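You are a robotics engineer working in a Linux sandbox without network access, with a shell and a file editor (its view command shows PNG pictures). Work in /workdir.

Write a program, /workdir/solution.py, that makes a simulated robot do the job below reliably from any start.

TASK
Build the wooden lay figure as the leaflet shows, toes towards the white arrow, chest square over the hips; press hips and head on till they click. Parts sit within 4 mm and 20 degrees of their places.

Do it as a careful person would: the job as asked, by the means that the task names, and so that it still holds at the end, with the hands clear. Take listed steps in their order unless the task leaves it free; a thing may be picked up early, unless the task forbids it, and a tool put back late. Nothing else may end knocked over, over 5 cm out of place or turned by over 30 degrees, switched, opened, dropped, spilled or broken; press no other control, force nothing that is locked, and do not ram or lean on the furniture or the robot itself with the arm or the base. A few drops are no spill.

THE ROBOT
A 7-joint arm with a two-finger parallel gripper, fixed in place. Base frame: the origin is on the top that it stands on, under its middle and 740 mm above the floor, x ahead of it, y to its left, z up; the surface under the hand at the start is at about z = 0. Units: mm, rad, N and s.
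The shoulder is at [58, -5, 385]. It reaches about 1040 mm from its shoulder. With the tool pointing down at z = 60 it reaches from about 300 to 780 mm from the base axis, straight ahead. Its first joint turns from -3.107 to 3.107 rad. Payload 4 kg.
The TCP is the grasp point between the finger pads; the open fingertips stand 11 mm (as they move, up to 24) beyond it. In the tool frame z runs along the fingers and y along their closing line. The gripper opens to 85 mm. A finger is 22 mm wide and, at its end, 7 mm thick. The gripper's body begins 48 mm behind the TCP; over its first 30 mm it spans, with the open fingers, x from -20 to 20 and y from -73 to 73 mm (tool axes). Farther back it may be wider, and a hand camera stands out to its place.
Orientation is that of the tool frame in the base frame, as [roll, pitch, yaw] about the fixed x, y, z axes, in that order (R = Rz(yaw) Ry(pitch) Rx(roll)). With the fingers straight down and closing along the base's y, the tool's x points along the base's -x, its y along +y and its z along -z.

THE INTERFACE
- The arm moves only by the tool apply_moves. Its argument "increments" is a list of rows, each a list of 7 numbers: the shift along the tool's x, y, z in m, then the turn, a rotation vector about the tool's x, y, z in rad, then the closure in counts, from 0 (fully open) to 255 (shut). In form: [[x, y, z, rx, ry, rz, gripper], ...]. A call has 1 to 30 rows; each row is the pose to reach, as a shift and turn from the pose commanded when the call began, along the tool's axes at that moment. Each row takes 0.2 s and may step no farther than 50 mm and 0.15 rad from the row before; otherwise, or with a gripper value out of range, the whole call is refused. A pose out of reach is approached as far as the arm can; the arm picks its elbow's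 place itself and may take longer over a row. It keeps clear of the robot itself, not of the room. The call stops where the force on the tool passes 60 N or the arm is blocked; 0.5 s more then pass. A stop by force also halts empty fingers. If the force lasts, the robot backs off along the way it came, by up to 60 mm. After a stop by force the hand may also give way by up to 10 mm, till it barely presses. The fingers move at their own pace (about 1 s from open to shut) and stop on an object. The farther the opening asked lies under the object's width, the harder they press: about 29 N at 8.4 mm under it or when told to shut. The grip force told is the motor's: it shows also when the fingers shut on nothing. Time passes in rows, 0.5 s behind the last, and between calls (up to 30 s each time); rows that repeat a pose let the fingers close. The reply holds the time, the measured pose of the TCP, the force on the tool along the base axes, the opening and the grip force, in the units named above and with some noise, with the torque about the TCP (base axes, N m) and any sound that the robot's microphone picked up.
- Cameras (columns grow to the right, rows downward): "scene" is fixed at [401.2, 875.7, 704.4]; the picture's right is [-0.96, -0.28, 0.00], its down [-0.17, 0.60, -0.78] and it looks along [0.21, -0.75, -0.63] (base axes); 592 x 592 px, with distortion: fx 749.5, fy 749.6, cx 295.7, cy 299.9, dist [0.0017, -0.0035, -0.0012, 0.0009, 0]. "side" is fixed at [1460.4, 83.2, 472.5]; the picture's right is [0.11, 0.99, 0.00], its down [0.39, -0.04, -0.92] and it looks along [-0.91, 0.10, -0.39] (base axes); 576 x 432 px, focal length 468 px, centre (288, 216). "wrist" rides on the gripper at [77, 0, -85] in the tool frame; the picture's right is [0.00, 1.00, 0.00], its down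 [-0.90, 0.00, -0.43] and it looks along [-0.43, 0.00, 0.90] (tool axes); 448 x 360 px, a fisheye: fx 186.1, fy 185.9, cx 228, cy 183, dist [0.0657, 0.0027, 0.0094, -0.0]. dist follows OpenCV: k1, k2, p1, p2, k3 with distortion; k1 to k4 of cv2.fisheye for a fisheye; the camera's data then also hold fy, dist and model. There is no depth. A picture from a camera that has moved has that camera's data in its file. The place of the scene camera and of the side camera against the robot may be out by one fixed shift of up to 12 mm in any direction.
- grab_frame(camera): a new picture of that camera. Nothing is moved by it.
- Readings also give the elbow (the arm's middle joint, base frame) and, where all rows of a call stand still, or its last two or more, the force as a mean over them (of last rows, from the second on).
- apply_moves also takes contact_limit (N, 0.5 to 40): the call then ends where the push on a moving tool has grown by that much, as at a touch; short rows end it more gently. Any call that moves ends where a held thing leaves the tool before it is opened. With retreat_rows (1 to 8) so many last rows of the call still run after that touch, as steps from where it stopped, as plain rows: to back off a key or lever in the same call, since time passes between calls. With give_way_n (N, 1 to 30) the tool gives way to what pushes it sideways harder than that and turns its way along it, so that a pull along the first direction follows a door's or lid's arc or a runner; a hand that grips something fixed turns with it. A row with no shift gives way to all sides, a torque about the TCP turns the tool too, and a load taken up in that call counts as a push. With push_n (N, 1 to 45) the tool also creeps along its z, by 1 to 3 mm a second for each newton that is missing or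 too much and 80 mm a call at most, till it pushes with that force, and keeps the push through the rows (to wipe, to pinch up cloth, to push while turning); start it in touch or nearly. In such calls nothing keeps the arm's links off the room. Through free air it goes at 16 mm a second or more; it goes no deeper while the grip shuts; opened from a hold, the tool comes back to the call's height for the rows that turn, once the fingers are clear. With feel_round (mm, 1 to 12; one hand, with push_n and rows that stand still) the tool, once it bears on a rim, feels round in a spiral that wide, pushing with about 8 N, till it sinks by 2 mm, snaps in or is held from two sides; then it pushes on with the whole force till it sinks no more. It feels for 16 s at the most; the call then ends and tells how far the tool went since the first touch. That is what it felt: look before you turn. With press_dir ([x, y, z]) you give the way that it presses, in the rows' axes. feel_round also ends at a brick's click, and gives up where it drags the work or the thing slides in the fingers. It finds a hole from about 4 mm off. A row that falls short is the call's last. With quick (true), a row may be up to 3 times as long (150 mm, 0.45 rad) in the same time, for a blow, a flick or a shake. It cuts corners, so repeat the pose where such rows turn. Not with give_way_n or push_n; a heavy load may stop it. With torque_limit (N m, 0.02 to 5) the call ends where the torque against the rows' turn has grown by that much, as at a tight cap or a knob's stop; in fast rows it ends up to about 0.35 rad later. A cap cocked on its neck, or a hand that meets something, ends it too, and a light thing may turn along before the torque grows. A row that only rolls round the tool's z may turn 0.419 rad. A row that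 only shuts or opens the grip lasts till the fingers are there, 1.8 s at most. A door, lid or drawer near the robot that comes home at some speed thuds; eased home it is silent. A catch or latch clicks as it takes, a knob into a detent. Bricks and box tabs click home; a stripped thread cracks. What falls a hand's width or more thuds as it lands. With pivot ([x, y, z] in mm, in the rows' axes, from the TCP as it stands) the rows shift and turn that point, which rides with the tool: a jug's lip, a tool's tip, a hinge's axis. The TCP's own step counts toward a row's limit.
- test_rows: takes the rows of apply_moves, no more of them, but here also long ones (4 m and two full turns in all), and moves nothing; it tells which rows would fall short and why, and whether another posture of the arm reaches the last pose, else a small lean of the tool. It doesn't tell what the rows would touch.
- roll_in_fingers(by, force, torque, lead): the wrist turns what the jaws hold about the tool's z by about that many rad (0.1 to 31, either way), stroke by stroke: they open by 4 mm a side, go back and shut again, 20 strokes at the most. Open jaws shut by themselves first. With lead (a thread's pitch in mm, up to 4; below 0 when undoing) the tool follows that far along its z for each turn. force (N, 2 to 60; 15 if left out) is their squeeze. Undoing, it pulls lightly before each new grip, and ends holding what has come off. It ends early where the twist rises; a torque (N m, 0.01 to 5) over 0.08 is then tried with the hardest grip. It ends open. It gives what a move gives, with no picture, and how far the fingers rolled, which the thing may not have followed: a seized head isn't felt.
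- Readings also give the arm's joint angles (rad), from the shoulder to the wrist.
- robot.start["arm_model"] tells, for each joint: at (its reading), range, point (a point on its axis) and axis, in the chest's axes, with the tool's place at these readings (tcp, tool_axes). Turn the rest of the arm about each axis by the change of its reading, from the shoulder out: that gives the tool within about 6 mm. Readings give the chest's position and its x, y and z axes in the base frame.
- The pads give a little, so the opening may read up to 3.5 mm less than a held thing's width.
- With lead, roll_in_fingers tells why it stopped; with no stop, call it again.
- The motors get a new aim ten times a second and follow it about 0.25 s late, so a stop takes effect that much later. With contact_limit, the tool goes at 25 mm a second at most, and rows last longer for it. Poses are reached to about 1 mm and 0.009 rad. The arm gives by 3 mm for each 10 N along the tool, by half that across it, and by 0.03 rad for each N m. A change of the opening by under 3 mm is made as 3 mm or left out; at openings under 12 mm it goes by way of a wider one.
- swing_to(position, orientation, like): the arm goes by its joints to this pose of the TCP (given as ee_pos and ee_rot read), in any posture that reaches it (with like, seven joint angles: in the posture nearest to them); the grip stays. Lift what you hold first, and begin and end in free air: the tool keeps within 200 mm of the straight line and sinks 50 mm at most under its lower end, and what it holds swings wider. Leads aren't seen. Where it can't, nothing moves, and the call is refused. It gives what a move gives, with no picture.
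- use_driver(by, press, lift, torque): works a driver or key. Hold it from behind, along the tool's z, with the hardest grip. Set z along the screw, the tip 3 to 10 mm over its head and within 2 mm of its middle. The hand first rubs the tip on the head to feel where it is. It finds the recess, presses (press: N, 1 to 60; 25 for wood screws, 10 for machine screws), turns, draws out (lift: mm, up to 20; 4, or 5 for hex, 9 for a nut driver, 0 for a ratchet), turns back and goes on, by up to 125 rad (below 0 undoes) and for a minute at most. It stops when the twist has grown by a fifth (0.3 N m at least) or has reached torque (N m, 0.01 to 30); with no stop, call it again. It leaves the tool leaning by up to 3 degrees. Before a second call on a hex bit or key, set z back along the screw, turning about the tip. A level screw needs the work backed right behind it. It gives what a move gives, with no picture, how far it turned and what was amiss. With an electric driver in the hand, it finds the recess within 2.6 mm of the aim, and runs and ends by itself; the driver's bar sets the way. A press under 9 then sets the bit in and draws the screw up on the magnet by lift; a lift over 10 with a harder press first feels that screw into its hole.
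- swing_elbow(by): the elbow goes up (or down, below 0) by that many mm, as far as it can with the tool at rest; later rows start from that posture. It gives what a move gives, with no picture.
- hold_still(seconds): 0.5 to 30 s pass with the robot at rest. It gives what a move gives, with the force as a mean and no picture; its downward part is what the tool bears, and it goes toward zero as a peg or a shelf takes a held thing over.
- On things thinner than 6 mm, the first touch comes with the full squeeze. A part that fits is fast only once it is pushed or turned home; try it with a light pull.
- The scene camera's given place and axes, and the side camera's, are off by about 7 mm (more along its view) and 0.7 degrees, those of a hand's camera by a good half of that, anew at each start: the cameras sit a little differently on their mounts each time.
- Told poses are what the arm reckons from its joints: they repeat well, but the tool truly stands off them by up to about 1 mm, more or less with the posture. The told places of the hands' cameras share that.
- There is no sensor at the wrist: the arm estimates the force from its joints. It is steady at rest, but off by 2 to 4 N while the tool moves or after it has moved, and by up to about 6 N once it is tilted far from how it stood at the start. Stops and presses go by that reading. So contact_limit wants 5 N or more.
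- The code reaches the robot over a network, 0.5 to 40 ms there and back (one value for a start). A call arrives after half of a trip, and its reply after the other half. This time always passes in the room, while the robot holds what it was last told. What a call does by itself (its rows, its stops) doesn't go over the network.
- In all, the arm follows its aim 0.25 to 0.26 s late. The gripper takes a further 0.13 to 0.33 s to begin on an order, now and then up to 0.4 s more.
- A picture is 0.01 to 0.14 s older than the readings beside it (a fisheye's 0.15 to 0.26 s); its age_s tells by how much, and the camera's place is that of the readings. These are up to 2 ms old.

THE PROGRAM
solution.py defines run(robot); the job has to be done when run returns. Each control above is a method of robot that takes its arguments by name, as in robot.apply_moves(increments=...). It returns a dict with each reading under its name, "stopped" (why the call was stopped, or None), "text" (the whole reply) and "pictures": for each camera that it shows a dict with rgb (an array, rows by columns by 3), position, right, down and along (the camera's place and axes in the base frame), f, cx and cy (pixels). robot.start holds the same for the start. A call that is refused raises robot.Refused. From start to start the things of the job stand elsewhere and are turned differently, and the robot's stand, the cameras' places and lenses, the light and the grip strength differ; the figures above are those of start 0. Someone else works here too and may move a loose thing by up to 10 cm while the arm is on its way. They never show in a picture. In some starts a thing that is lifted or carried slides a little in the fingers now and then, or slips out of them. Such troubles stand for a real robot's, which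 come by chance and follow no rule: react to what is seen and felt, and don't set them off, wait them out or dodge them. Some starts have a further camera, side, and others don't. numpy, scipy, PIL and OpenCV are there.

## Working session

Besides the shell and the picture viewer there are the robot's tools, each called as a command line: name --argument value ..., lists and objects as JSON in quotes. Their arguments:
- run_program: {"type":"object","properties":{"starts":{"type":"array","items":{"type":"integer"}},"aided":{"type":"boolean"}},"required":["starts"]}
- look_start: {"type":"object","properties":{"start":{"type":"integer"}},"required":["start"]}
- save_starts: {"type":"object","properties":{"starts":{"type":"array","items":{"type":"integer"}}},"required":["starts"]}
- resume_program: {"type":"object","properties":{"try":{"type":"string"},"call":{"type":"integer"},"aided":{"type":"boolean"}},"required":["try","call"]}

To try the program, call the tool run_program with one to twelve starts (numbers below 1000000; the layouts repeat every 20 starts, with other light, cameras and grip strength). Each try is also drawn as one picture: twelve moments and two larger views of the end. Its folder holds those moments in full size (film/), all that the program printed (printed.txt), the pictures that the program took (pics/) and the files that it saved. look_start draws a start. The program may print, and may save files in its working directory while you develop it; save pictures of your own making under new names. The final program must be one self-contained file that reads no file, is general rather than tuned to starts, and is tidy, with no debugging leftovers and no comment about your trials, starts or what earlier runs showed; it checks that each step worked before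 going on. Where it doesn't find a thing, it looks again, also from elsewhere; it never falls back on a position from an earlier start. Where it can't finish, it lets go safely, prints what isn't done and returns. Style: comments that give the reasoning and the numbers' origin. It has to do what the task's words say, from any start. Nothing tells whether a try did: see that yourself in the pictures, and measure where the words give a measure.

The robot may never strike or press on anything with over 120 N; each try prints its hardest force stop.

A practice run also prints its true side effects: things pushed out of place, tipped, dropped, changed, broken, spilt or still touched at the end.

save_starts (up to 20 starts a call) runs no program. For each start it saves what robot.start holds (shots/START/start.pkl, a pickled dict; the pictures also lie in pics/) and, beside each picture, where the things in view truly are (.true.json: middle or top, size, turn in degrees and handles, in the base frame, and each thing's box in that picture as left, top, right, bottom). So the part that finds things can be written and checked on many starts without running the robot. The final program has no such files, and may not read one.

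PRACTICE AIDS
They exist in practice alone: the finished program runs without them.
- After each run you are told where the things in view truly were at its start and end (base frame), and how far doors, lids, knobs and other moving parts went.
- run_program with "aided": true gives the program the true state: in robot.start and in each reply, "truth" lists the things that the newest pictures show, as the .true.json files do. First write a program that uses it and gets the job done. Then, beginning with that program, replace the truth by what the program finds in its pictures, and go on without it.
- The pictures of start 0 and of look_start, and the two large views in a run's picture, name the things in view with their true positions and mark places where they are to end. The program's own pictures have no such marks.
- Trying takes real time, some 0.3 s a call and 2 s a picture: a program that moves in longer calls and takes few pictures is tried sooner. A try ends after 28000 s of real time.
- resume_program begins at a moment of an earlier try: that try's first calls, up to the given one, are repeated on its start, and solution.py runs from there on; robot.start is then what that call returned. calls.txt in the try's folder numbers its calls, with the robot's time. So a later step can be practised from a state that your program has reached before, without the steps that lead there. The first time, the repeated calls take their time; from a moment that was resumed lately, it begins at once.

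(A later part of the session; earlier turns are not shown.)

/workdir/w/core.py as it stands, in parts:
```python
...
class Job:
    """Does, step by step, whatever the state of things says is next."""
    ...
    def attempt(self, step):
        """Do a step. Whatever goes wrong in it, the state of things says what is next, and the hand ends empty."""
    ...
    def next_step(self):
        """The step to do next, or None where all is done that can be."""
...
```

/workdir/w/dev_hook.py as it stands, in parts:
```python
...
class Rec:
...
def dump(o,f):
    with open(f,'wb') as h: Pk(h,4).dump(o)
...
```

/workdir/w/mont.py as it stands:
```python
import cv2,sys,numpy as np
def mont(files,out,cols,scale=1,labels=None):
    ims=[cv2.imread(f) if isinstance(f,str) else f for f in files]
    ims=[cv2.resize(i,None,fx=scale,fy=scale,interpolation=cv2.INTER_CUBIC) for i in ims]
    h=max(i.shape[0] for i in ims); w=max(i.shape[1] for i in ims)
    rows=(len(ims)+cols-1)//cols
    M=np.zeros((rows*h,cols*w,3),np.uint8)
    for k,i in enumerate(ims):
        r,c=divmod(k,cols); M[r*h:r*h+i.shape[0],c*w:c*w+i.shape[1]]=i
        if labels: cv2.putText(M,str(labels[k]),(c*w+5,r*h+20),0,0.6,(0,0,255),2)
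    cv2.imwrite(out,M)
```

run_program --starts '[150,170,190,156,155,144,142,147,159,141]'

```text
start 150: the program ran to its end; ended at 1365 s after 936 calls; force stops 0; side effects: none; picture: runs/031_start150/film.png
truly, at the start (base frame, mm): figure shin middle [661.0, 198.0, 9.0], turned -178.0 degrees; figure thigh middle [532.0, 176.0, 37.0], turned -12.0 degrees; figure shin middle [493.0, 507.0, 40.0], turned 121.0 degrees; figure thigh middle [632.0, 515.0, 28.0], turned -31.0 degrees; figure waist ball middle [582.0, 66.0, 17.0], turned -133.0 degrees; figure chest middle [566.0, 315.0, 34.0], turned -111.0 degrees; figure arm middle [381.0, 578.0, 15.0], turned 102.0 degrees; figure arm middle [465.0, 716.0, 6.0], turned -85.0 degrees; figure hips middle [386.0, 200.0, 19.0], turned 144.0 degrees; figure head middle [501.0, 665.0, 21.0], turned -161.0 degrees; yellow t-shirt middle [314.0, -101.0, 32.0], its own corners (two of the hem, then the upper outer ends) [[300.0, -16.0, 2.0], [318.0, -93.0, 1.0], [216.0, -149.0, 1.0], [388.0, -44.0, 1.0]], the middle of its top edge [287.0, -191.0, 2.0], 21% lying open
truly, at the end (base frame, mm): figure shin middle [476.0, 385.0, 56.0], turned 97.0 degrees; figure thigh middle [465.0, 358.0, 115.0], turned 107.0 degrees; figure shin middle [475.0, 358.0, 56.0], turned 91.0 degrees; figure thigh middle [465.0, 383.0, 115.0], turned 178.0 degrees; figure waist ball middle [466.0, 370.0, 179.0], turned -41.0 degrees; figure chest middle [465.0, 371.0, 212.0], turned -91.0 degrees; figure arm middle [465.0, 400.0, 196.0], turned 94.0 degrees; figure arm middle [466.0, 341.0, 196.0], turned -85.0 degrees; figure hips middle [465.0, 370.0, 194.0], turned 90.0 degrees; figure head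 middle [465.0, 370.0, 260.0], turned 54.0 degrees; lay figure leaflet middle [168.0, 370.0, 133.0], turned 78.0 degrees; figure stand middle [465.0, 370.0, 80.0], turned 90.0 degrees; lay figure board middle [485.0, 370.0, 55.0], turned 90.0 degrees
Setback: the shin does not lie as was thought.
Setback: a swing ended early (the held thing left the tool; the commanded pose is now the measured one).
Setback: the thigh slipped out of the fingers.
Setback: the arm does not lie as was thought.
Setback: something has been moved.
Setback: a swing ended early (the held thing left the tool; the commanded pose is now the measured one).
Setback: the head slipped out of the fingers.
The figure is built.

start 170: the program ran to its end; ended at 1400 s after 979 calls; force stops 0; side effects: none; picture: runs/031_start170/film.png
truly, at the start (base frame, mm): figure shin middle [661.0, 198.0, 9.0], turned -178.0 degrees; figure thigh middle [532.0, 176.0, 37.0], turned -12.0 degrees; figure shin middle [493.0, 507.0, 40.0], turned 121.0 degrees; figure thigh middle [632.0, 515.0, 28.0], turned -31.0 degrees; figure waist ball middle [582.0, 66.0, 17.0], turned -133.0 degrees; figure chest middle [566.0, 315.0, 34.0], turned -111.0 degrees; figure arm middle [381.0, 578.0, 15.0], turned 102.0 degrees; figure arm middle [465.0, 716.0, 6.0], turned -85.0 degrees; figure hips middle [386.0, 200.0, 19.0], turned 144.0 degrees; figure head middle [501.0, 665.0, 21.0], turned -161.0 degrees; figure stand middle [465.0, 370.0, 80.0], turned 90.0 degrees; lay figure board middle [485.0, 370.0, 55.0], turned 90.0 degrees; lay figure leaflet middle [168.0, 370.0, 133.0], turned 78.0 degrees
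truly, at the end (base frame, mm): figure shin middle [478.0, 384.0, 56.0], turned 92.0 degrees; figure thigh middle [468.0, 358.0, 115.0], turned 162.0 degrees; figure shin middle [478.0, 359.0, 56.0], turned 95.0 degrees; figure thigh middle [468.0, 384.0, 115.0], turned 180.0 degrees; figure waist ball middle [468.0, 371.0, 179.0], turned -41.0 degrees; figure chest middle [468.0, 371.0, 212.0], turned -89.0 degrees; figure arm middle [469.0, 342.0, 196.0], turned -86.0 degrees; figure arm middle [467.0, 401.0, 196.0], turned 91.0 degrees; figure hips middle [468.0, 371.0, 194.0], turned 91.0 degrees; figure head middle [467.0, 371.0, 259.0], turned -90.0 degrees; lay figure leaflet middle [168.0, 370.0, 133.0], turned 78.0 degrees; figure stand middle [468.0, 371.0, 80.0], turned 91.0 degrees; lay figure board middle [485.0, 370.0, 55.0], turned 90.0 degrees
Setback: the shin does not lie as was thought.
Setback: a swing ended early (the held thing left the tool; the commanded pose is now the measured one).
Setback: the arm slipped out of the fingers.
Setback: the arm slipped out of the fingers.
Setback: a swing ended early (the held thing left the tool; the commanded pose is now the measured one).
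The figure is built.

start 190: the program ran to its end; ended at 1321 s after 906 calls; force stops 0; side effects: none; picture: runs/031_start190/film.png
truly, at the start (base frame, mm): figure shin middle [661.0, 198.0, 9.0], turned -178.0 degrees; figure thigh middle [532.0, 176.0, 37.0], turned -12.0 degrees; figure shin middle [493.0, 507.0, 40.0], turned 121.0 degrees; figure thigh middle [632.0, 515.0, 28.0], turned -31.0 degrees; figure waist ball middle [582.0, 66.0, 17.0], turned -133.0 degrees; figure chest middle [566.0, 315.0, 34.0], turned -111.0 degrees; figure arm middle [381.0, 578.0, 15.0], turned 102.0 degrees; figure arm middle [465.0, 716.0, 6.0], turned -85.0 degrees; figure hips middle [386.0, 200.0, 19.0], turned 144.0 degrees; figure head middle [501.0, 665.0, 21.0], turned -161.0 degrees; yellow t-shirt middle [314.0, -101.0, 32.0], its own corners (two of the hem, then the upper outer ends) [[300.0, -16.0, 2.0], [318.0, -93.0, 1.0], [216.0, -149.0, 1.0], [388.0, -44.0, 1.0]], the middle of its top edge [287.0, -191.0, 2.0], 21% lying open
truly, at the end (base frame, mm): figure shin middle [475.0, 384.0, 56.0], turned 91.0 degrees; figure thigh middle [466.0, 357.0, 115.0], turned 105.0 degrees; figure shin middle [476.0, 358.0, 56.0], turned 91.0 degrees; figure thigh middle [466.0, 383.0, 115.0], turned -179.0 degrees; figure waist ball middle [466.0, 371.0, 179.0], turned -40.0 degrees; figure chest middle [466.0, 371.0, 212.0], turned -92.0 degrees; figure arm middle [466.0, 400.0, 196.0], turned 89.0 degrees; figure arm middle [466.0, 342.0, 196.0], turned -87.0 degrees; figure hips middle [466.0, 371.0, 194.0], turned 90.0 degrees; figure head middle [465.0, 372.0, 260.0], turned -73.0 degrees; lay figure leaflet middle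 [168.0, 370.0, 133.0], turned 78.0 degrees; figure stand middle [465.0, 370.0, 80.0], turned 91.0 degrees
Setback: the arm does not lie as was thought.
Setback: the fingers did not get hold of the arm.
Setback: the arm does not lie as was thought.
Setback: something has been moved.
Setback: something has been moved.
The figure is built.

start 156: the program ran to its end; ended at 1139 s after 762 calls; force stops 0; side effects: none; picture: runs/031_start156/film.png
truly, at the start (base frame, mm): figure shin middle [583.0, 146.0, 40.0], turned -36.0 degrees; figure thigh middle [602.0, 57.0, 37.0], turned 163.0 degrees; figure shin middle [528.0, 515.0, 40.0], turned -155.0 degrees; figure thigh middle [586.0, 492.0, 37.0], turned -65.0 degrees; figure waist ball middle [530.0, 147.0, 17.0], turned -103.0 degrees; figure chest middle [585.0, 338.0, 34.0], turned -174.0 degrees; figure arm middle [308.0, 666.0, 6.0], turned -6.0 degrees; figure arm middle [401.0, 680.0, 15.0], turned 16.0 degrees; figure hips middle [620.0, 229.0, 14.0], turned -107.0 degrees; figure head middle [475.0, 633.0, 21.0], turned 147.0 degrees; figure stand middle [465.0, 370.0, 80.0], turned 90.0 degrees; lay figure board middle [485.0, 370.0, 55.0], turned 90.0 degrees; yellow t-shirt middle [314.0, -101.0, 32.0], its own corners (two of the hem, then the upper outer ends) [[300.0, -16.0, 2.0], [318.0, -93.0, 1.0], [216.0, -149.0, 1.0], [388.0, -44.0, 1.0]], the middle of its top edge [287.0, -191.0, 2.0], 21% lying open; lay figure leaflet middle [181.0, 363.0, 133.0], turned 100.0 degrees
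truly, at the end (base frame, mm): figure shin middle [476.0, 358.0, 56.0], turned 92.0 degrees; figure thigh middle [466.0, 358.0, 115.0], turned 29.0 degrees; figure shin middle [477.0, 384.0, 56.0], turned 91.0 degrees; figure thigh middle [467.0, 383.0, 115.0], turned 171.0 degrees; figure waist ball middle [466.0, 371.0, 179.0], turned 32.0 degrees; figure chest middle [466.0, 371.0, 212.0], turned 93.0 degrees; figure arm middle [467.0, 342.0, 196.0], turned -89.0 degrees; figure arm middle [466.0, 401.0, 196.0], turned 89.0 degrees; figure hips middle [466.0, 371.0, 194.0], turned 90.0 degrees; figure head middle [466.0, 372.0, 260.0], turned -121.0 degrees; lay figure leaflet middle [181.0, 363.0, 133.0], turned 100.0 degrees; figure stand middle [466.0, 371.0, 80.0], turned 90.0 degrees; lay figure board middle [486.0, 370.0, 55.0], turned 90.0 degrees
Setback: the arm does not lie as was thought.
The figure is built.

start 155: the program ran to its end; ended at 2030 s after 1383 calls; force stops 0; side effects: none; picture: runs/031_start155/film.png
truly, at the start (base frame, mm): figure shin middle [363.0, 128.0, 40.0], turned 71.0 degrees; figure thigh middle [645.0, 141.0, 28.0], turned -83.0 degrees; figure shin middle [362.0, 302.0, 40.0], turned -126.0 degrees; figure thigh middle [455.0, 477.0, 37.0], turned 118.0 degrees; figure waist ball middle [579.0, 79.0, 17.0], turned -115.0 degrees; figure chest middle [617.0, 385.0, 34.0], turned -26.0 degrees; figure arm middle [601.0, 699.0, 14.0], turned -32.0 degrees; figure arm middle [397.0, 568.0, 15.0], turned 56.0 degrees; figure hips middle [371.0, 198.0, 14.0], turned 97.0 degrees; figure head middle [520.0, 671.0, 21.0], turned 3.0 degrees; figure stand middle [465.0, 370.0, 80.0], turned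 90.0 degrees; lay figure board middle [485.0, 370.0, 55.0], turned 90.0 degrees; lay figure leaflet middle [162.0, 397.0, 133.0], turned 88.0 degrees
truly, at the end (base frame, mm): figure shin middle [475.0, 383.0, 56.0], turned 91.0 degrees; figure thigh middle [466.0, 383.0, 115.0], turned -52.0 degrees; figure shin middle [476.0, 357.0, 56.0], turned 89.0 degrees; figure thigh middle [465.0, 357.0, 115.0], turned 117.0 degrees; figure waist ball middle [465.0, 370.0, 179.0], turned 51.0 degrees; figure chest middle [465.0, 370.0, 212.0], turned -90.0 degrees; figure arm middle [465.0, 399.0, 196.0], turned 85.0 degrees; figure arm middle [465.0, 340.0, 196.0], turned -90.0 degrees; figure hips middle [465.0, 370.0, 194.0], turned -91.0 degrees; figure head middle [465.0, 371.0, 260.0], turned -119.0 degrees; lay figure leaflet middle [162.0, 397.0, 133.0], turned 88.0 degrees; figure stand middle [465.0, 370.0, 80.0], turned 90.0 degrees; lay figure board middle [485.0, 370.0, 55.0], turned 90.0 degrees
Setback: a swing ended early (the held thing left the tool; the commanded pose is now the measured one).
Setback: the thigh slipped out of the fingers.
Setback: a swing ended early (the held thing left the tool; the commanded pose is now the measured one).
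Setback: the hips slipped out of the fingers.
Setback: the arm did not find its way in.
Setback: something has been moved.
Setback: the arm did not find its way in.
Setback: something has been moved.
The figure is built.

start 144: the program ran to its end; ended at 567 s after 377 calls; force stops 0; side effects: none; picture: runs/031_start144/film.png
truly, at the start (base frame, mm): figure shin middle [684.0, -166.0, 40.0], turned -167.0 degrees; figure thigh middle [818.0, 51.0, 37.0], turned 33.0 degrees; figure shin middle [211.0, 214.0, 9.0], turned 10.0 degrees; figure thigh middle [402.0, 129.0, 37.0], turned -87.0 degrees; figure waist ball middle [859.0, -57.0, 17.0], turned 33.0 degrees; figure chest middle [620.0, 234.0, 34.0], turned -165.0 degrees; figure arm middle [505.0, 363.0, 20.0], turned -92.0 degrees; figure arm middle [475.0, 371.0, 13.0], turned 104.0 degrees; figure hips middle [733.0, -12.0, 19.0], turned -130.0 degrees; figure head middle [318.0, 356.0, 12.0], turned 150.0 degrees; figure stand middle [562.0, 96.0, 80.0], turned 135.0 degrees; lay figure leaflet middle [397.0, -144.0, 133.0], turned 143.0 degrees; lay figure board middle [576.0, 110.0, 55.0], turned 135.0 degrees
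truly, at the end (base frame, mm): figure shin middle [579.0, 94.0, 56.0], turned 135.0 degrees; figure thigh middle [553.0, 104.0, 115.0], turned -177.0 degrees; figure shin middle [560.0, 112.0, 56.0], turned 136.0 degrees; figure thigh middle [571.0, 86.0, 115.0], turned 48.0 degrees; figure waist ball middle [859.0, -57.0, 17.0], turned 33.0 degrees; figure chest middle [620.0, 234.0, 34.0], turned -165.0 degrees; figure arm middle [505.0, 363.0, 20.0], turned -92.0 degrees; figure arm middle [475.0, 371.0, 13.0], turned 104.0 degrees; figure hips middle [562.0, 96.0, 194.0], turned 134.0 degrees; figure head middle [318.0, 356.0, 12.0], turned 150.0 degrees; figure stand middle [562.0, 96.0, 80.0], turned 135.0 degrees; lay figure board middle [576.0, 110.0, 55.0], turned 135.0 degrees; lay figure leaflet middle [397.0, -144.0, 133.0], turned 143.0 degrees
Setback: there is no clear way for the arm.
Setback: there is no clear way for the arm.
Setback: there is no clear way for the arm.
Setback: there is no clear way for the arm.
Setback: there is no clear way for the arm.
Setback: there is no clear way for the arm.
Setback: there is no clear way for the arm.
Setback: there is no clear way for the arm.
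Setback: there is no clear way for the arm.
Setback: there is no clear way for the arm.
Setback: there is no clear way for the arm.
Setback: there is no clear way for the arm.
Setback: there is no clear way for the arm.
Setback: there is no clear way for the arm.
Setback: there is no clear way for the arm.
Not done: ball not put on; chest not put on; arm not put on; arm not put on; head not put on.

start 142: the program ran to its end; ended at 1235 s after 848 calls; force stops 0; side effects: none; picture: runs/031_start142/film.png
truly, at the start (base frame, mm): figure shin middle [385.0, 111.0, 40.0], turned -171.0 degrees; figure thigh middle [420.0, 188.0, 37.0], turned 48.0 degrees; figure shin middle [373.0, 243.0, 40.0], turned -29.0 degrees; figure thigh middle [357.0, 534.0, 37.0], turned 53.0 degrees; figure waist ball middle [585.0, 40.0, 12.0], turned 143.0 degrees; figure chest middle [571.0, 447.0, 34.0], turned -107.0 degrees; figure arm middle [653.0, 567.0, 6.0], turned 176.0 degrees; figure arm middle [455.0, 542.0, 15.0], turned 100.0 degrees; figure hips middle [485.0, 243.0, 19.0], turned -134.0 degrees; figure head middle [502.0, 679.0, 21.0], turned -36.0 degrees; yellow t-shirt middle [314.0, -101.0, 32.0], its own corners (two of the hem, then the upper outer ends) [[300.0, -16.0, 2.0], [318.0, -93.0, 1.0], [216.0, -149.0, 1.0], [388.0, -44.0, 1.0]], the middle of its top edge [287.0, -191.0, 2.0], 21% lying open; figure stand middle [465.0, 370.0, 80.0], turned 90.0 degrees; lay figure board middle [485.0, 370.0, 55.0], turned 90.0 degrees
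truly, at the end (base frame, mm): figure shin middle [475.0, 383.0, 56.0], turned 90.0 degrees; figure thigh middle [465.0, 383.0, 115.0], turned -160.0 degrees; figure shin middle [475.0, 357.0, 56.0], turned 90.0 degrees; figure thigh middle [465.0, 357.0, 115.0], turned -83.0 degrees; figure waist ball middle [465.0, 370.0, 179.0], turned -74.0 degrees; figure chest middle [465.0, 370.0, 212.0], turned -91.0 degrees; figure arm middle [466.0, 399.0, 196.0], turned 87.0 degrees; figure arm middle [465.0, 340.0, 196.0], turned -91.0 degrees; figure hips middle [465.0, 370.0, 194.0], turned 90.0 degrees; figure head middle [465.0, 370.0, 260.0], turned -91.0 degrees; lay figure leaflet middle [192.0, 359.0, 133.0], turned 87.0 degrees; figure stand middle [465.0, 370.0, 80.0], turned 90.0 degrees; lay figure board middle [485.0, 370.0, 55.0], turned 90.0 degrees
The figure is built.

start 147: the program ran to its end; ended at 1069 s after 674 calls; force stops 0; side effects: none; picture: runs/031_start147/film.png
truly, at the start (base frame, mm): figure shin middle [441.0, 57.0, 40.0], turned -29.0 degrees; figure thigh middle [648.0, 73.0, 10.0], turned -76.0 degrees; figure shin middle [363.0, 329.0, 40.0], turned -168.0 degrees; figure thigh middle [385.0, 461.0, 37.0], turned -86.0 degrees; figure waist ball middle [564.0, 32.0, 8.0], turned 139.0 degrees; figure chest middle [581.0, 334.0, 34.0], turned -109.0 degrees; figure arm middle [378.0, 662.0, 15.0], turned 83.0 degrees; figure arm middle [488.0, 555.0, 15.0], turned -116.0 degrees; figure hips middle [663.0, 174.0, 11.0], turned 46.0 degrees; figure head middle [486.0, 605.0, 21.0], turned 50.0 degrees; lay figure leaflet middle [173.0, 414.0, 133.0], turned 82.0 degrees; figure stand middle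 [465.0, 370.0, 80.0], turned 90.0 degrees; lay figure board middle [485.0, 370.0, 55.0], turned 90.0 degrees
truly, at the end (base frame, mm): figure shin middle [475.0, 383.0, 56.0], turned 91.0 degrees; figure thigh middle [465.0, 357.0, 115.0], turned 72.0 degrees; figure shin middle [476.0, 357.0, 56.0], turned 89.0 degrees; figure thigh middle [466.0, 383.0, 115.0], turned 168.0 degrees; figure waist ball middle [465.0, 370.0, 179.0], turned 36.0 degrees; figure chest middle [465.0, 370.0, 212.0], turned -90.0 degrees; figure arm middle [378.0, 662.0, 15.0], turned 83.0 degrees; figure arm middle [466.0, 399.0, 196.0], turned 85.0 degrees; figure hips middle [465.0, 370.0, 194.0], turned 89.0 degrees; figure head middle [486.0, 605.0, 21.0], turned 50.0 degrees; figure stand middle [465.0, 370.0, 80.0], turned 90.0 degrees; lay figure leaflet middle [173.0, 414.0, 133.0], turned 82.0 degrees
Setback: there is no way to take the arm.
Setback: there is no way to take the arm.
Setback: there is no way to take the arm.
Setback: there is no way to take the arm.
Setback: there is no way to take the arm.
Not done: arm not put on; head not put on.

start 159: the program ran to its end; ended at 556 s after 328 calls; force stops 0; side effects: none; picture: runs/031_start159/film.png
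truly, at the start (base frame, mm): figure shin middle [753.0, 72.0, 40.0], turned 57.0 degrees; figure thigh middle [698.0, -60.0, 37.0], turned 28.0 degrees; figure shin middle [566.0, -73.0, 40.0], turned -68.0 degrees; figure thigh middle [604.0, 293.0, 28.0], turned 104.0 degrees; figure waist ball middle [739.0, -37.0, 17.0], turned 124.0 degrees; figure chest middle [689.0, 126.0, 34.0], turned -150.0 degrees; figure arm middle [476.0, 374.0, 15.0], turned 15.0 degrees; figure arm middle [543.0, 370.0, 6.0], turned -142.0 degrees; figure hips middle [735.0, -195.0, 14.0], turned -130.0 degrees; figure head middle [391.0, 368.0, 21.0], turned 41.0 degrees; lay figure leaflet middle [382.0, -139.0, 133.0], turned 142.0 degrees; figure stand middle [562.0, 96.0, 80.0], turned 135.0 degrees; lay figure board middle [576.0, 110.0, 55.0], turned 135.0 degrees
truly, at the end (base frame, mm): figure shin middle [579.0, 94.0, 56.0], turned 134.0 degrees; figure thigh middle [571.0, 86.0, 115.0], turned -149.0 degrees; figure shin middle [561.0, 112.0, 56.0], turned 133.0 degrees; figure thigh middle [553.0, 105.0, 115.0], turned 15.0 degrees; figure waist ball middle [739.0, -37.0, 17.0], turned 124.0 degrees; figure chest middle [689.0, 126.0, 34.0], turned -150.0 degrees; figure arm middle [476.0, 374.0, 15.0], turned 15.0 degrees; figure arm middle [543.0, 370.0, 6.0], turned -142.0 degrees; figure hips middle [735.0, -195.0, 14.0], turned -130.0 degrees; figure head middle [391.0, 368.0, 21.0], turned 41.0 degrees; lay figure leaflet middle [382.0, -139.0, 133.0], turned 142.0 degrees; figure stand middle [562.0, 96.0, 80.0], turned 135.0 degrees
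Setback: there is no way to take the hips.
Setback: there is no way to take the hips.
Setback: there is no way to take the hips.
Setback: there is no way to take the hips.
Setback: there is no way to take the hips.
Setback: the robot refused a swing (it found no way there; nothing moved).
Not done: hips not put on; ball not put on; chest not put on; arm not put on; arm not put on; head not put on.

start 141: the program ran to its end; ended at 1006 s after 711 calls; force stops 0; side effects: none; picture: runs/031_start141/film.png
truly, at the start (base frame, mm): figure shin middle [497.0, 239.0, 40.0], turned 127.0 degrees; figure thigh middle [440.0, 76.0, 37.0], turned 155.0 degrees; figure shin middle [364.0, 539.0, 40.0], turned 65.0 degrees; figure thigh middle [635.0, 445.0, 28.0], turned 83.0 degrees; figure waist ball middle [490.0, 154.0, 17.0], turned 33.0 degrees; figure chest middle [613.0, 320.0, 34.0], turned 132.0 degrees; figure arm middle [604.0, 633.0, 15.0], turned 60.0 degrees; figure arm middle [424.0, 549.0, 15.0], turned 80.0 degrees; figure hips middle [372.0, 148.0, 16.0], turned -99.0 degrees; figure head middle [500.0, 585.0, 21.0], turned -151.0 degrees; lay figure leaflet middle [170.0, 358.0, 133.0], turned 85.0 degrees; figure stand middle [465.0, 370.0, 80.0], turned 90.0 degrees; lay figure board middle [485.0, 370.0, 55.0], turned 90.0 degrees
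truly, at the end (base frame, mm): figure shin middle [476.0, 384.0, 56.0], turned 90.0 degrees; figure thigh middle [465.0, 358.0, 115.0], turned 21.0 degrees; figure shin middle [475.0, 357.0, 56.0], turned 89.0 degrees; figure thigh middle [466.0, 384.0, 115.0], turned -82.0 degrees; figure waist ball middle [465.0, 370.0, 179.0], turned -77.0 degrees; figure chest middle [465.0, 370.0, 212.0], turned 89.0 degrees; figure arm middle [465.0, 341.0, 196.0], turned -87.0 degrees; figure arm middle [466.0, 399.0, 196.0], turned 86.0 degrees; figure hips middle [465.0, 370.0, 194.0], turned 90.0 degrees; figure head middle [465.0, 370.0, 260.0], turned -90.0 degrees; lay figure leaflet middle [170.0, 358.0, 133.0], turned 85.0 degrees; figure stand middle [465.0, 370.0, 80.0], turned 90.0 degrees; lay figure board middle [485.0, 370.0, 55.0], turned 90.0 degrees
The figure is built.
```

```bash
cd /workdir; cmp solution.py bak/solution_031.py && echo same; for s in 144 159 147; do echo == $s; tail -n 45 runs/031_start$s/calls.txt | awk '{printf "%s:%s:%s ", $1,$2,$4}'; echo; ls runs/031_start$s/pics | grep png | tail -n 14 | tr '\n' ' '; echo; done; cat w/pv.py
```

```text
same
== 144
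333:489.2:hold_still 334:489.2:grab_frame 335:491.0:apply_moves 336:492.0:hold_still 337:492.0:grab_frame 338:492.9:apply_moves 339:493.9:hold_still 340:493.9:grab_frame 341:496.4:apply_moves 342:497.4:hold_still 343:497.4:grab_frame 344:498.6:apply_moves 345:500.9:apply_moves 346:501.6:apply_moves 347:502.3:apply_moves 348:503.0:apply_moves 349:503.7:apply_moves 350:504.5:apply_moves 351:505.6:apply_moves 352:507.2:apply_moves 353:508.2:apply_moves 354:509.2:hold_still 355:509.3:grab_frame 356:510.6:apply_moves 357:511.6:hold_still 358:511.6:grab_frame 359:512.8:apply_moves 360:513.8:hold_still 361:513.8:grab_frame 362:515.9:apply_moves 363:518.4:apply_moves 364:520.9:apply_moves 365:523.5:apply_moves 366:526.2:apply_moves 367:528.8:apply_moves 368:531.7:apply_moves 369:534.7:apply_moves 370:537.7:apply_moves 371:540.8:apply_moves 372:543.6:apply_moves 373:547.0:apply_moves 374:549.8:apply_moves 375:552.7:apply_moves 376:555.9:apply_moves 377:566.7:apply_moves 
335_wrist.png 338_wrist.png 345_wrist.png 349_wrist.png 352_wrist.png 356_wrist.png 363_wrist.png 371_wrist.png 375_wrist.png 378_wrist.png 381_wrist.png 393_wrist.png 396_wrist.png 399_wrist.png 
== 159
280:432.4:swing_to 281:435.2:swing_to 282:436.2:hold_still 283:436.2:grab_frame 284:439.1:swing_to 285:440.2:hold_still 286:440.2:grab_frame 287:443.5:swing_to 288:446.8:swing_to 289:450.1:swing_to 290:451.1:hold_still 291:451.1:grab_frame 292:468.8:swing_to 293:469.8:hold_still 294:469.9:grab_frame 295:472.7:swing_to 296:475.6:swing_to 297:476.6:hold_still 298:476.6:grab_frame 299:479.5:swing_to 300:480.5:hold_still 301:480.5:grab_frame 302:483.9:swing_to 303:487.2:swing_to 304:490.4:swing_to 305:491.4:hold_still 306:491.4:grab_frame 307:511.5:swing_to 308:512.5:hold_still 309:512.5:grab_frame 310:515.4:swing_to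 311:518.2:swing_to 312:519.3:hold_still 313:519.3:grab_frame 314:522.2:swing_to 315:523.2:hold_still 316:523.2:grab_frame 317:526.6:swing_to 318:529.9:swing_to 319:533.1:swing_to 320:534.1:hold_still 321:534.1:grab_frame 322:553.1:swing_to 323:554.7:swing_to 324:555.9:swing_to 
305_wrist.png 311_wrist.png 314_wrist.png 319_wrist.png 322_wrist.png 327_wrist.png 331_wrist.png 335_wrist.png 338_wrist.png 343_wrist.png 347_wrist.png 351_wrist.png 354_wrist.png 359_wrist.png 
== 147
630:898.3:apply_moves 631:899.4:apply_moves 632:901.0:apply_moves 633:902.1:apply_moves 634:903.1:hold_still 635:903.2:grab_frame 636:904.5:apply_moves 637:905.6:hold_still 638:905.6:grab_frame 639:906.7:apply_moves 640:907.8:hold_still 641:907.8:grab_frame 642:926.8:swing_to 643:929.6:swing_to 644:930.7:hold_still 645:930.7:grab_frame 646:935.3:swing_to 647:939.5:swing_to 648:940.6:hold_still 649:940.6:grab_frame 650:960.9:swing_to 651:965.0:swing_to 652:966.0:hold_still 653:966.0:grab_frame 654:970.6:swing_to 655:974.7:swing_to 656:975.7:hold_still 657:975.8:grab_frame 658:996.0:swing_to 659:1000.1:swing_to 660:1001.1:hold_still 661:1001.1:grab_frame 662:1005.7:swing_to 663:1009.8:swing_to 664:1010.8:hold_still 665:1010.9:grab_frame 666:1031.9:swing_to 667:1036.0:swing_to 668:1037.0:hold_still 669:1037.0:grab_frame 670:1041.6:swing_to 671:1045.7:swing_to 672:1046.7:hold_still 673:1046.8:grab_frame 674:1069.2:swing_to 
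671_wrist.png 674_wrist.png 677_wrist.png 684_wrist.png 688_wrist.png 691_wrist.png 695_wrist.png 699_wrist.png 704_wrist.png 708_wrist.png 712_wrist.png 716_wrist.png 721_wrist.png 725_wrist.png 
from lg import *
import json,glob
def pics(run,mounting,width=35):
    V={}
    for f in glob.glob(f'/workdir/runs/{run}/pics/*_wrist.json'):
        n=int(os.path.basename(f).split('_')[0])
        V[n]=(f,)
    class Z(dict):
        def get1(s,n,width=width):
            f=V[n][0]; p=json.load(open(f)); p['rgb']=cv2.imread(f[:-4]+'png')[...,::-1]
            v=View(p,mounting,width); v.n=n; return v
    z=Z(V); return z
```

View /workdir/runs/031_start144/film.png

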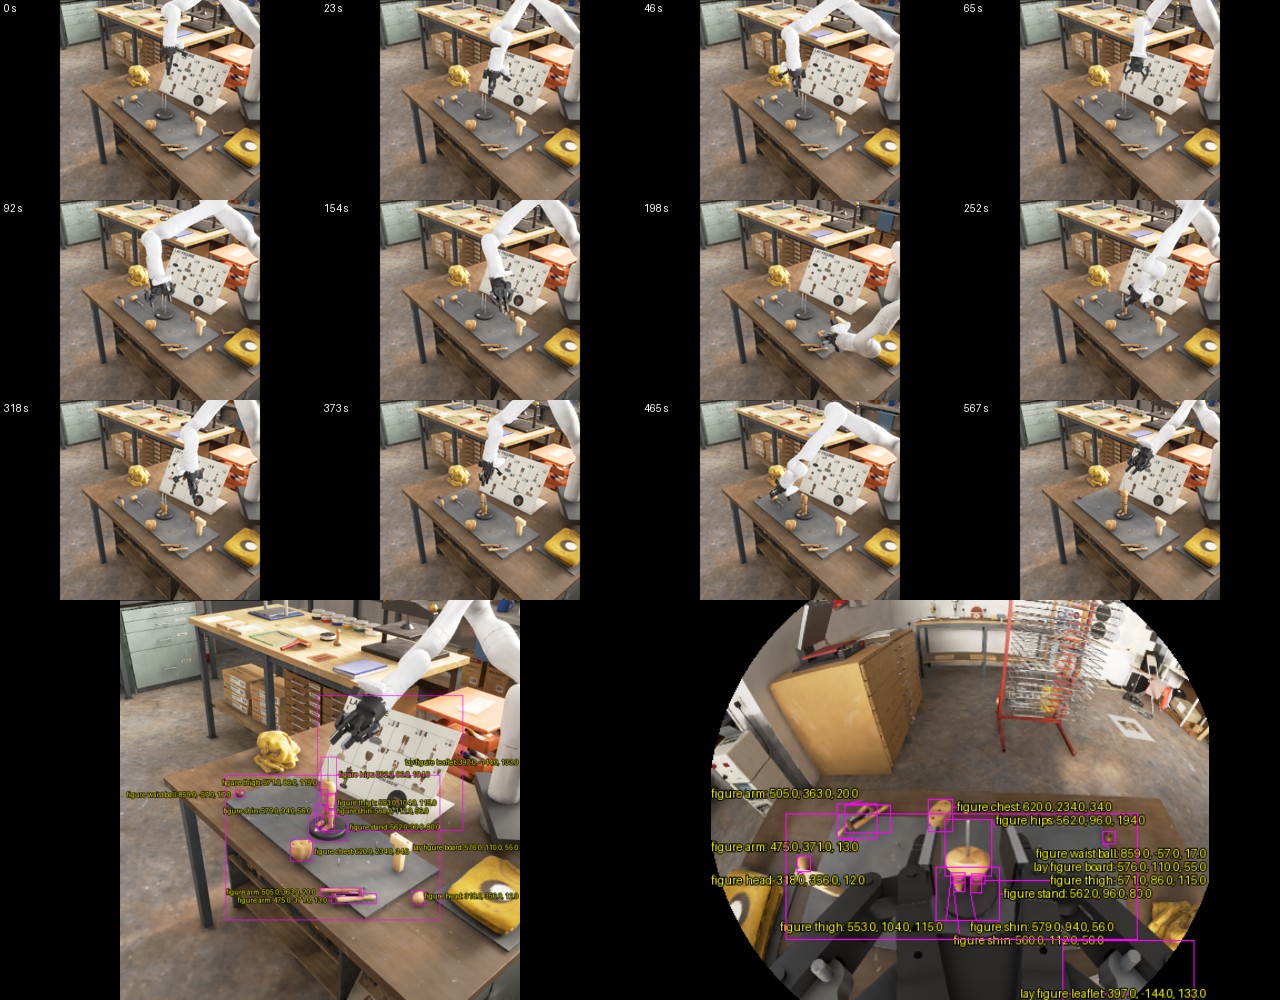

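View /workdir/runs/031_start159/film.png

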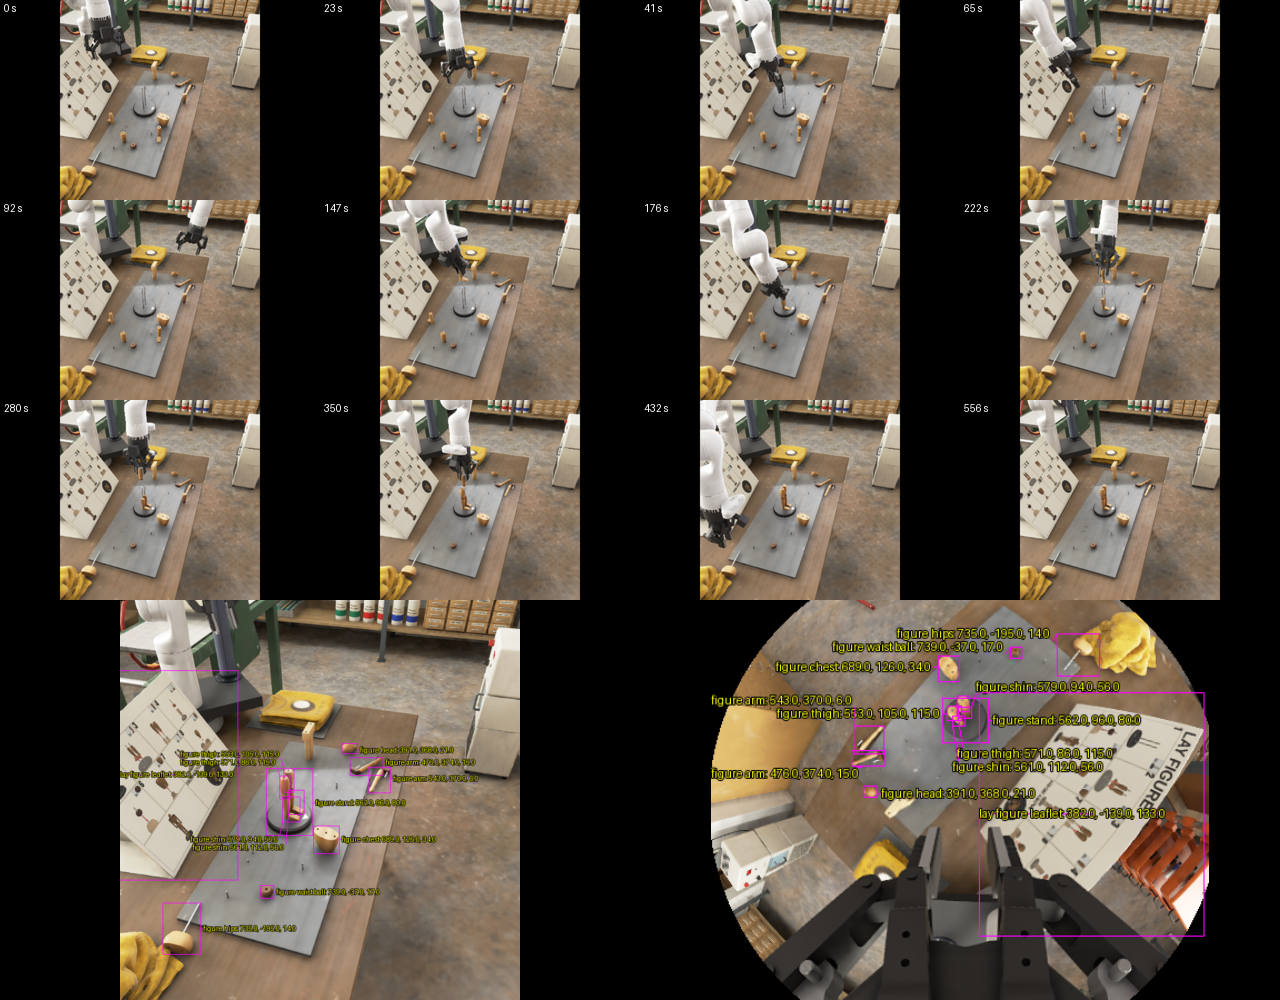

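View /workdir/runs/031_start147/pics/721_wrist.png

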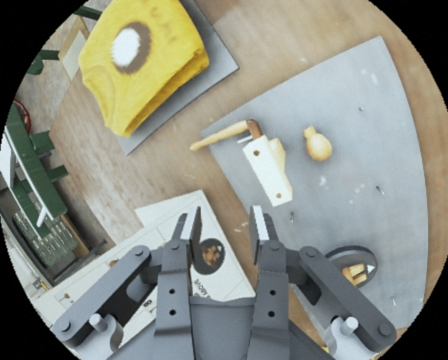

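```bash
cd /workdir/w; cat mk.sh; ls; cat exp1.py; cat lg.py | head -60
```

```text
cd /workdir; sh w/bld.sh; cat w/core.py w/dev_hook.py w/${1:-exp1}.py > solution.py; python -m py_compile solution.py
a.png
allc.pkl
b.png
ba0.py
bench
bench.py
bld.sh
bx.py
cal14.pkl
core.py
dbg.py
det.py
dev_hook.py
e.py
e1.py
e2.py
e3.py
e4.py
e5.py
ed.py
exp1.py
exp2.py
exp3.py
exp4.py
explore2.py
explore3.py
fin.py
geo.py
hd.py
hd2.py
hd3.py
hd4.py
heads.pkl
ld.py
lg.py
m0.png
m1.png
m2.png
m3.png
mk.sh
mont.py
notes.txt
o1.txt
o2.txt
o3.txt
p1.py
p2.py
p3.py
p4.py
parts0.pkl
parts1.pkl
parts22.pkl
parts24.pkl
parts27.pkl
parts30.pkl
parts32.pkl
parts39.pkl
pl.py
ps.py
pv.py
r130.py
r130b.py
r130c.py
rect.py
sb.png
sb.py
sh_arm.png
sh_ball.png
sh_chest.png
sh_head.png
sh_hips.png
shapes1.pkl
shp.py
shp1.py
shp2.py
sim.py
sm.py
t1.py
t10.py
t11.py
t12.py
t13.py
t14.py
t2.py
t3.py
t4.py
t5.py
t6.py
t7.py
t8.py
t9.py
tr.py
tru.py
viz.py
why.py

RESUME=None
CAP=1500
_next=Job.next_step
def next_step(s):
    if Rec.me.n>CAP: note('END cap'); return None
    step=_next(s)
    if not step: note('END')
    elif s.figure: s.watch.survey.views=[]; dump(s,'ck%d.pkl'%Rec.me.n)
    return step
Job.next_step=next_step
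def run(robot):
    t=time.time()
    if RESUME:
        robot=Rec(robot,RESUME[1]); job=undump('/workdir/runs/%s/ck%d.pkl'%RESUME); job.driver.reading=robot.start
    else:
        robot=Rec(robot); job=Job(robot)
    try:
        try: job.work()
        finally: job.finish()
    except Exception: traceback.print_exc()
    finally:
        dump(dict(job=job,log=robot.log,views=ALLVIEWS),'log.pkl'); print(round(time.time()-t),round(robot.t))
import sys
exec(open('/workdir/w/core.py').read()); exec(open('/workdir/w/dev_hook.py').read())
from mont import mont
def draw(b,w,others=(),size=130,s=3,at=None):
    bs=b if isinstance(b,list) else [b]
    c=w.project(bs[0].middle if at is None else at); o=np.round(c)-size//2
    im=cv2.warpAffine(w.rgb[...,::-1].copy(),np.float32([[s,0,-o[0]*s],[0,s,-o[1]*s]]),(int(size*s),int(size*s)),flags=cv2.INTER_CUBIC)
    for b in bs:
      for u in (w.project(b.outline(w,others)[0])-o)*s: cv2.circle(im,tuple(np.round(u*8).astype(int)),5,(255,0,0),-1,cv2.LINE_AA,3)
    return im
class Lazy(dict):
    def __getitem__(s,n):
        v=dict.__getitem__(s,n)
        if isinstance(v,Frozen): v=v.thaw(); s[n]=v
        return v
def L(run):
    D=undump(f'/workdir/runs/{run}/log.pkl'); D['V']=Lazy({(v.d['n'] if isinstance(v,Frozen) else v.n):v for v in D['views']}); D['R']={x[0]:x[3] for x in D['log']}; return D
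def CK(run,n):
    import glob,re
    c=max(c for c in (int(re.findall(r'ck(\d+)',f)[0]) for f in glob.glob(f'/workdir/runs/{run}/ck*.pkl')) if c<=n)
    return undump(f'/workdir/runs/{run}/ck{c}.pkl')
def show(log,a,b):
    for n,name,k,r in log:
        if a<=n<=b and name!='grab_frame':
            inc=k.get('increments'); kk={x:y for x,y in k.items() if x not in('increments','like','orientation')}
            print(n,name[:5],(len(inc),(np.array(inc[-1][:6])*1000).round(1)) if inc else '',kk,r.get('clock'),r.get('ee_pos'),r.get('ee_rot'),r.get('force'),r.get('gripper_width'),extra(r)[:300])
def fix(j):
    f=j.figure; f.chest=next(s for s in f.seats if s.kind=='chest')
    for m in j.driver.mountings.values():
        if not hasattr(m,'place'): m.place,m.count=MOUNT,0
    return j
```

```bash
cd /workdir; grep -n "cloth" src/*.py | cut -c1-160; sed -n '/def find_cloth/,/^    def [a-z_]*(self.*):$/p' src/k_survey.py | head -70
```

```text
src/i_parts.py:163:    """Where the picture shows yellow cloth, whose green is nearer to its red than that of wood."""
src/i_parts.py:170:def find_cloth(views, board):
src/i_parts.py:177:    cloth = ((weights * np.nan_to_num(values)).sum(0) > 0.55 * weights.sum(0)) & (np.isfinite(values).sum(0) > 1)
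src/i_parts.py:178:    cloth = cloth.reshape([len(t) for t in ticks])
src/i_parts.py:180:    patches = ndimage.label(ndimage.binary_opening(cloth[..., :3].any(2), np.ones((3, 3))))[0]
src/i_parts.py:181:    cloth &= ((patches > 0) & (np.bincount(patches.ravel())[patches] > 50))[..., None]
src/i_parts.py:182:    cloth = np.flip(np.logical_or.accumulate(np.flip(cloth, 2), 2), 2)
src/i_parts.py:183:    cloth[..., 0] = ndimage.binary_dilation(cloth[..., 0], np.ones((5, 5)))
src/i_parts.py:184:    return points[(cloth & ~ndimage.binary_erosion(cloth)).ravel()]
src/k_survey.py:61:        # Till the parts and the cloth are found, nothing below their height counts as free.
src/k_survey.py:121:        self.room.clouds["cloth"] = find_cloth(self.views[far:], self.board)
```

```bash
cd /workdir/w; cat > exp5.py <<'E'

_next=Job.next_step
def run(robot):
    robot=Rec(robot); job=Job(robot)
    for _ in range(6):
        step=job.next_step()
        if isinstance(step,functools.partial): break
        job.attempt(step)
    job.watch.survey.views=[]; job.driver.view=None
    dump(job,'ck0.pkl')
    print(len(job.watch.loose))
E
sh mk.sh exp5; sed -n 155,186p ../src/i_parts.py; sed -n 1,135p ../src/k_survey.py
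```

```text
                if not best or best.match < good or any(best.overlaps(other) for other in known + found):
                    break
                found.append(best)
                wanted.remove(kind)
    return found, [guesses[kind] for kind in set(wanted) if guesses[kind]]


def yellow_map(view):
    """Where the picture shows yellow cloth, whose green is nearer to its red than that of wood."""
    logs = log_colour(view, 0.7)
    yellow = np.uint8((logs @ [-1, 2, -1] > 0.36) | (np.exp(logs) @ [-1, 2, -1] > 42))
    yellow = cv2.morphologyEx(yellow, cv2.MORPH_OPEN, np.ones((9, 9)))
    return ndimage.binary_fill_holes(cv2.morphologyEx(yellow, cv2.MORPH_CLOSE, np.ones((15, 15))))


def find_cloth(views, board):
    """Points all over the yellow shirts (under 70 mm high), with a low rim of 16 mm for a board under them."""
    ticks = np.arange(-680, 681, 8.0), np.arange(-230, 380, 8.0), np.arange(6, 71, 8.0)
    points = apply(board.pose, grid(*ticks))
    # Cloth is where the pictures agree on yellow; near ones count more.
    values = np.array([on_picture(view, yellow_map(view), points) for view in views])
    weights = np.isfinite(values) / np.array([np.linalg.norm(points - view.eye, axis=1) ** 3 for view in views])
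    cloth = ((weights * np.nan_to_num(values)).sum(0) > 0.55 * weights.sum(0)) & (np.isfinite(values).sum(0) > 1)
    cloth = cloth.reshape([len(t) for t in ticks])
    # It lies on the table, and covers more of it than the largest part does (35 cells).
    patches = ndimage.label(ndimage.binary_opening(cloth[..., :3].any(2), np.ones((3, 3))))[0]
    cloth &= ((patches > 0) & (np.bincount(patches.ravel())[patches] > 50))[..., None]
    cloth = np.flip(np.logical_or.accumulate(np.flip(cloth, 2), 2), 2)
    cloth[..., 0] = ndimage.binary_dilation(cloth[..., 0], np.ones((5, 5)))
    return points[(cloth & ~ndimage.binary_erosion(cloth)).ravel()]


# --------------------------------------------------------------------------
# Looking the table over
# --------------------------------------------------------------------------

def camera_poses(eye, target, rolls=12, dips=(0.0, 0.25, 0.5)):
    """Tool poses that put the wrist camera at eye and show target, clear of the fingers.

    A dip shows the target that far above the picture's middle. Gives (dip, pose) pairs.
    """
    straight = axes(X if abs(unit(target - eye)[0]) < 0.9 else Y, target - eye, eye)
    return [(dip, straight @ turn(Z * roll) @ turn(-X * dip) @ inv(MOUNT))
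            for roll in np.arange(rolls) * 2 * np.pi / rolls for dip in dips]


class Survey:
    """Looks the table over: the board, the stand, what is in the way, and the camera's own mounting."""

    def __init__(self, driver):
        self.driver, self.room = driver, driver.room
        self.views = []  # the wrist camera's pictures of the first look
        self.scene = self.board = self.stand = self.leaflet = None
        self.holder, self.pins = Body("holder", np.eye(4)), Body("pins", np.eye(4))

    def views_from(self, spots):
        """Pictures for (eye, target) pairs, each from as near to its eye as the arm gets.

        A pair may have a third entry: the direction in which the camera should stand off the hand.
        """
        views = []
        for eye, target, *side in spots:
            for nearer in (0, 50, 110):
                moved = eye + nearer * (0.3 * Z - unit(eye * [1, 1, 0]))
                choices = [(0.5 * abs(dip - 0.3) + 0.3 * angle(T[:3, 2], -Z)
                            + sum(1.5 * angle(T[:3, 0], way) for way in side), T)
                           for dip, T in camera_poses(moved, target)]
                if self.driver.go_to_any(choices):
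                    views.append(self.driver.look())
                    break
        return views

    def find_board(self):
        """Find the board and the stand from high up: first roughly, then from right above."""
        driver, room, wrist = self.driver, self.room, self.driver.mountings["wrist"]
        # Till the leaflet is found, nothing below its height of 265 mm counts as free.
        room.clouds["unseen"] = grid(span(150, 1000, 15), span(-900, 900, 15), [268])
        driver.glide(shift(Z * max(0, 335 - driver.tool[2, 3])) @ driver.tool)
        again, self.views, wrist.error = bool(self.views), [driver.look()], np.eye(4)
        if again:
            ways = map(heading, np.array([-0.6, 0, 0.6]) + driver.random.uniform(-0.3, 0.3))
            self.views += self.views_from((450 * way + 480 * Z, 560 * way) for way in ways)
        self.scene = driver.look("scene")
        board = find_board([self.scene, *self.views])
        self.views += self.views_from(apply(board.pose, [[x, 0, 430], [x / 2, 0, 0]]) for x in (-130, 130))
        board = find_board([self.scene, *self.views])
        fit([board], self.views, reaches=(8, 6, 4, 3), hold=standing, mounting=wrist)
        orient_board(self.views, board)
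        self.board, self.stand = board, find_stand(self.views[-2:], board)
        self.settle((4, 3, 2))
        room.board, room.stand = self.board, self.stand
        self.find_leaflet()
        # Till the parts and the cloth are found, nothing below their height counts as free.
        room.clouds["unseen"] = apply(board.pose, grid(span(-650, 650, 15), span(-250, 350, 15), [115]))
        self.note_fixtures()

    def settle(self, reaches):
        """Fit stand, board and the wrist camera's mounting to all pictures. A wrong place matches under 40%."""
        wrist = self.driver.mountings["wrist"]
        matches = fit([self.stand, self.board], self.views, (), reaches, hold=standing, mounting=wrist)
        note("settle", matches)
        if matches.min() < 0.6:
            raise Trouble("the board and the stand were not made out")

    def find_leaflet(self):
        """Where the leaflet is not made out for sure, all the strip behind the board is kept out of."""
        self.leaflet = find_leaflet([self.scene, *self.views], self.board)
        self.room.clouds["strip"] = apply(self.board.pose, box_points([-400, 150, 0], [400, 380, 265], 12))
        if fit([self.leaflet], self.views, reaches=(8, 6, 4, 2), hold=standing)[0] > 0.4:
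            del self.room.clouds["strip"]

    def note_fixtures(self):
        self.holder.pose = self.pins.pose = self.board.pose
        self.room.note(self.holder, self.pins, self.stand, self.leaflet)
        rim = box_points([*-BOARD_HALF, BOARD_TOP], [*BOARD_HALF, BOARD_TOP], 3)
        self.room.clouds["rim"] = apply(self.board.pose, rim[np.isclose(np.abs(rim[:, :2]), BOARD_HALF).any(1)])

    def calibrate(self):
        """See the stand from four sides, the hand rolled and tilted differently each time."""
        middle = apply(self.stand.pose, 60 * Z)
        sides = [self.stand.pose[:3, :3] @ heading(np.pi / 4 + k * np.pi / 2) for k in range(4)]
        self.views += self.views_from((middle + 120 * side + 180 * Z, middle, side) for side in sides)
        self.settle((6, 4, 3, 2, 2))
        # Only the arrow tells the stand's front from its back, and it shows best in these pictures.
        turned = [Body("stand", self.stand.pose @ turn(Z * yaw)) for yaw in (0, np.pi)]
        self.stand.pose = turned[fit(turned, self.views, reaches=(2,), hold=standing).argmax()].pose

    def around(self, spot):
        """Pictures of a spot and 150 mm round it, from four sides."""
        return self.views_from((spot * [1, 1, 0] + 90 * heading(k * np.pi / 2) + 250 * Z, spot) for k in range(4))

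    def circle(self, stand, top):
        """Pictures of a figure of this height: from four sides above its top, and from two before its feet."""
        spots = [(k * np.pi / 2 + np.pi / 4, top + 50, top - 70) for k in range(4)]
        spots += [(yaw - np.pi / 2, 170, 60) for yaw in (-0.7, 0.7) if top > 180]
        return self.views_from(apply(stand, [160 * heading(yaw) + Z * eye, Z * target]) for yaw, eye, target in spots)

    def overview(self, length=350, back=105, front=-125):
        """Pictures from 285 mm up, in two rows along the board, by default to 30 mm past its ends."""
        spots = [(x, y) for y, way in ((back, -1), (front, 1)) for x in way * span(-length, length, 175)]
        return self.views_from(apply(self.board.pose, [[x, y, 285], [0.85 * x, 0.6 * y, 0]]) for x, y in spots)

    def first_look(self):
        """Find all that stands on the table but the parts; gives the pictures in which to look for those."""
        self.find_board()
        far = len(self.views)
        self.calibrate()
        self.views += self.overview()
        self.settle((3, 2, 2))
        if "strip" in self.room.clouds:
            self.find_leaflet()
        self.note_fixtures()
        self.room.clouds["cloth"] = find_cloth(self.views[far:], self.board)
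        del self.room.clouds["unseen"]
        return self.views[far:]
```

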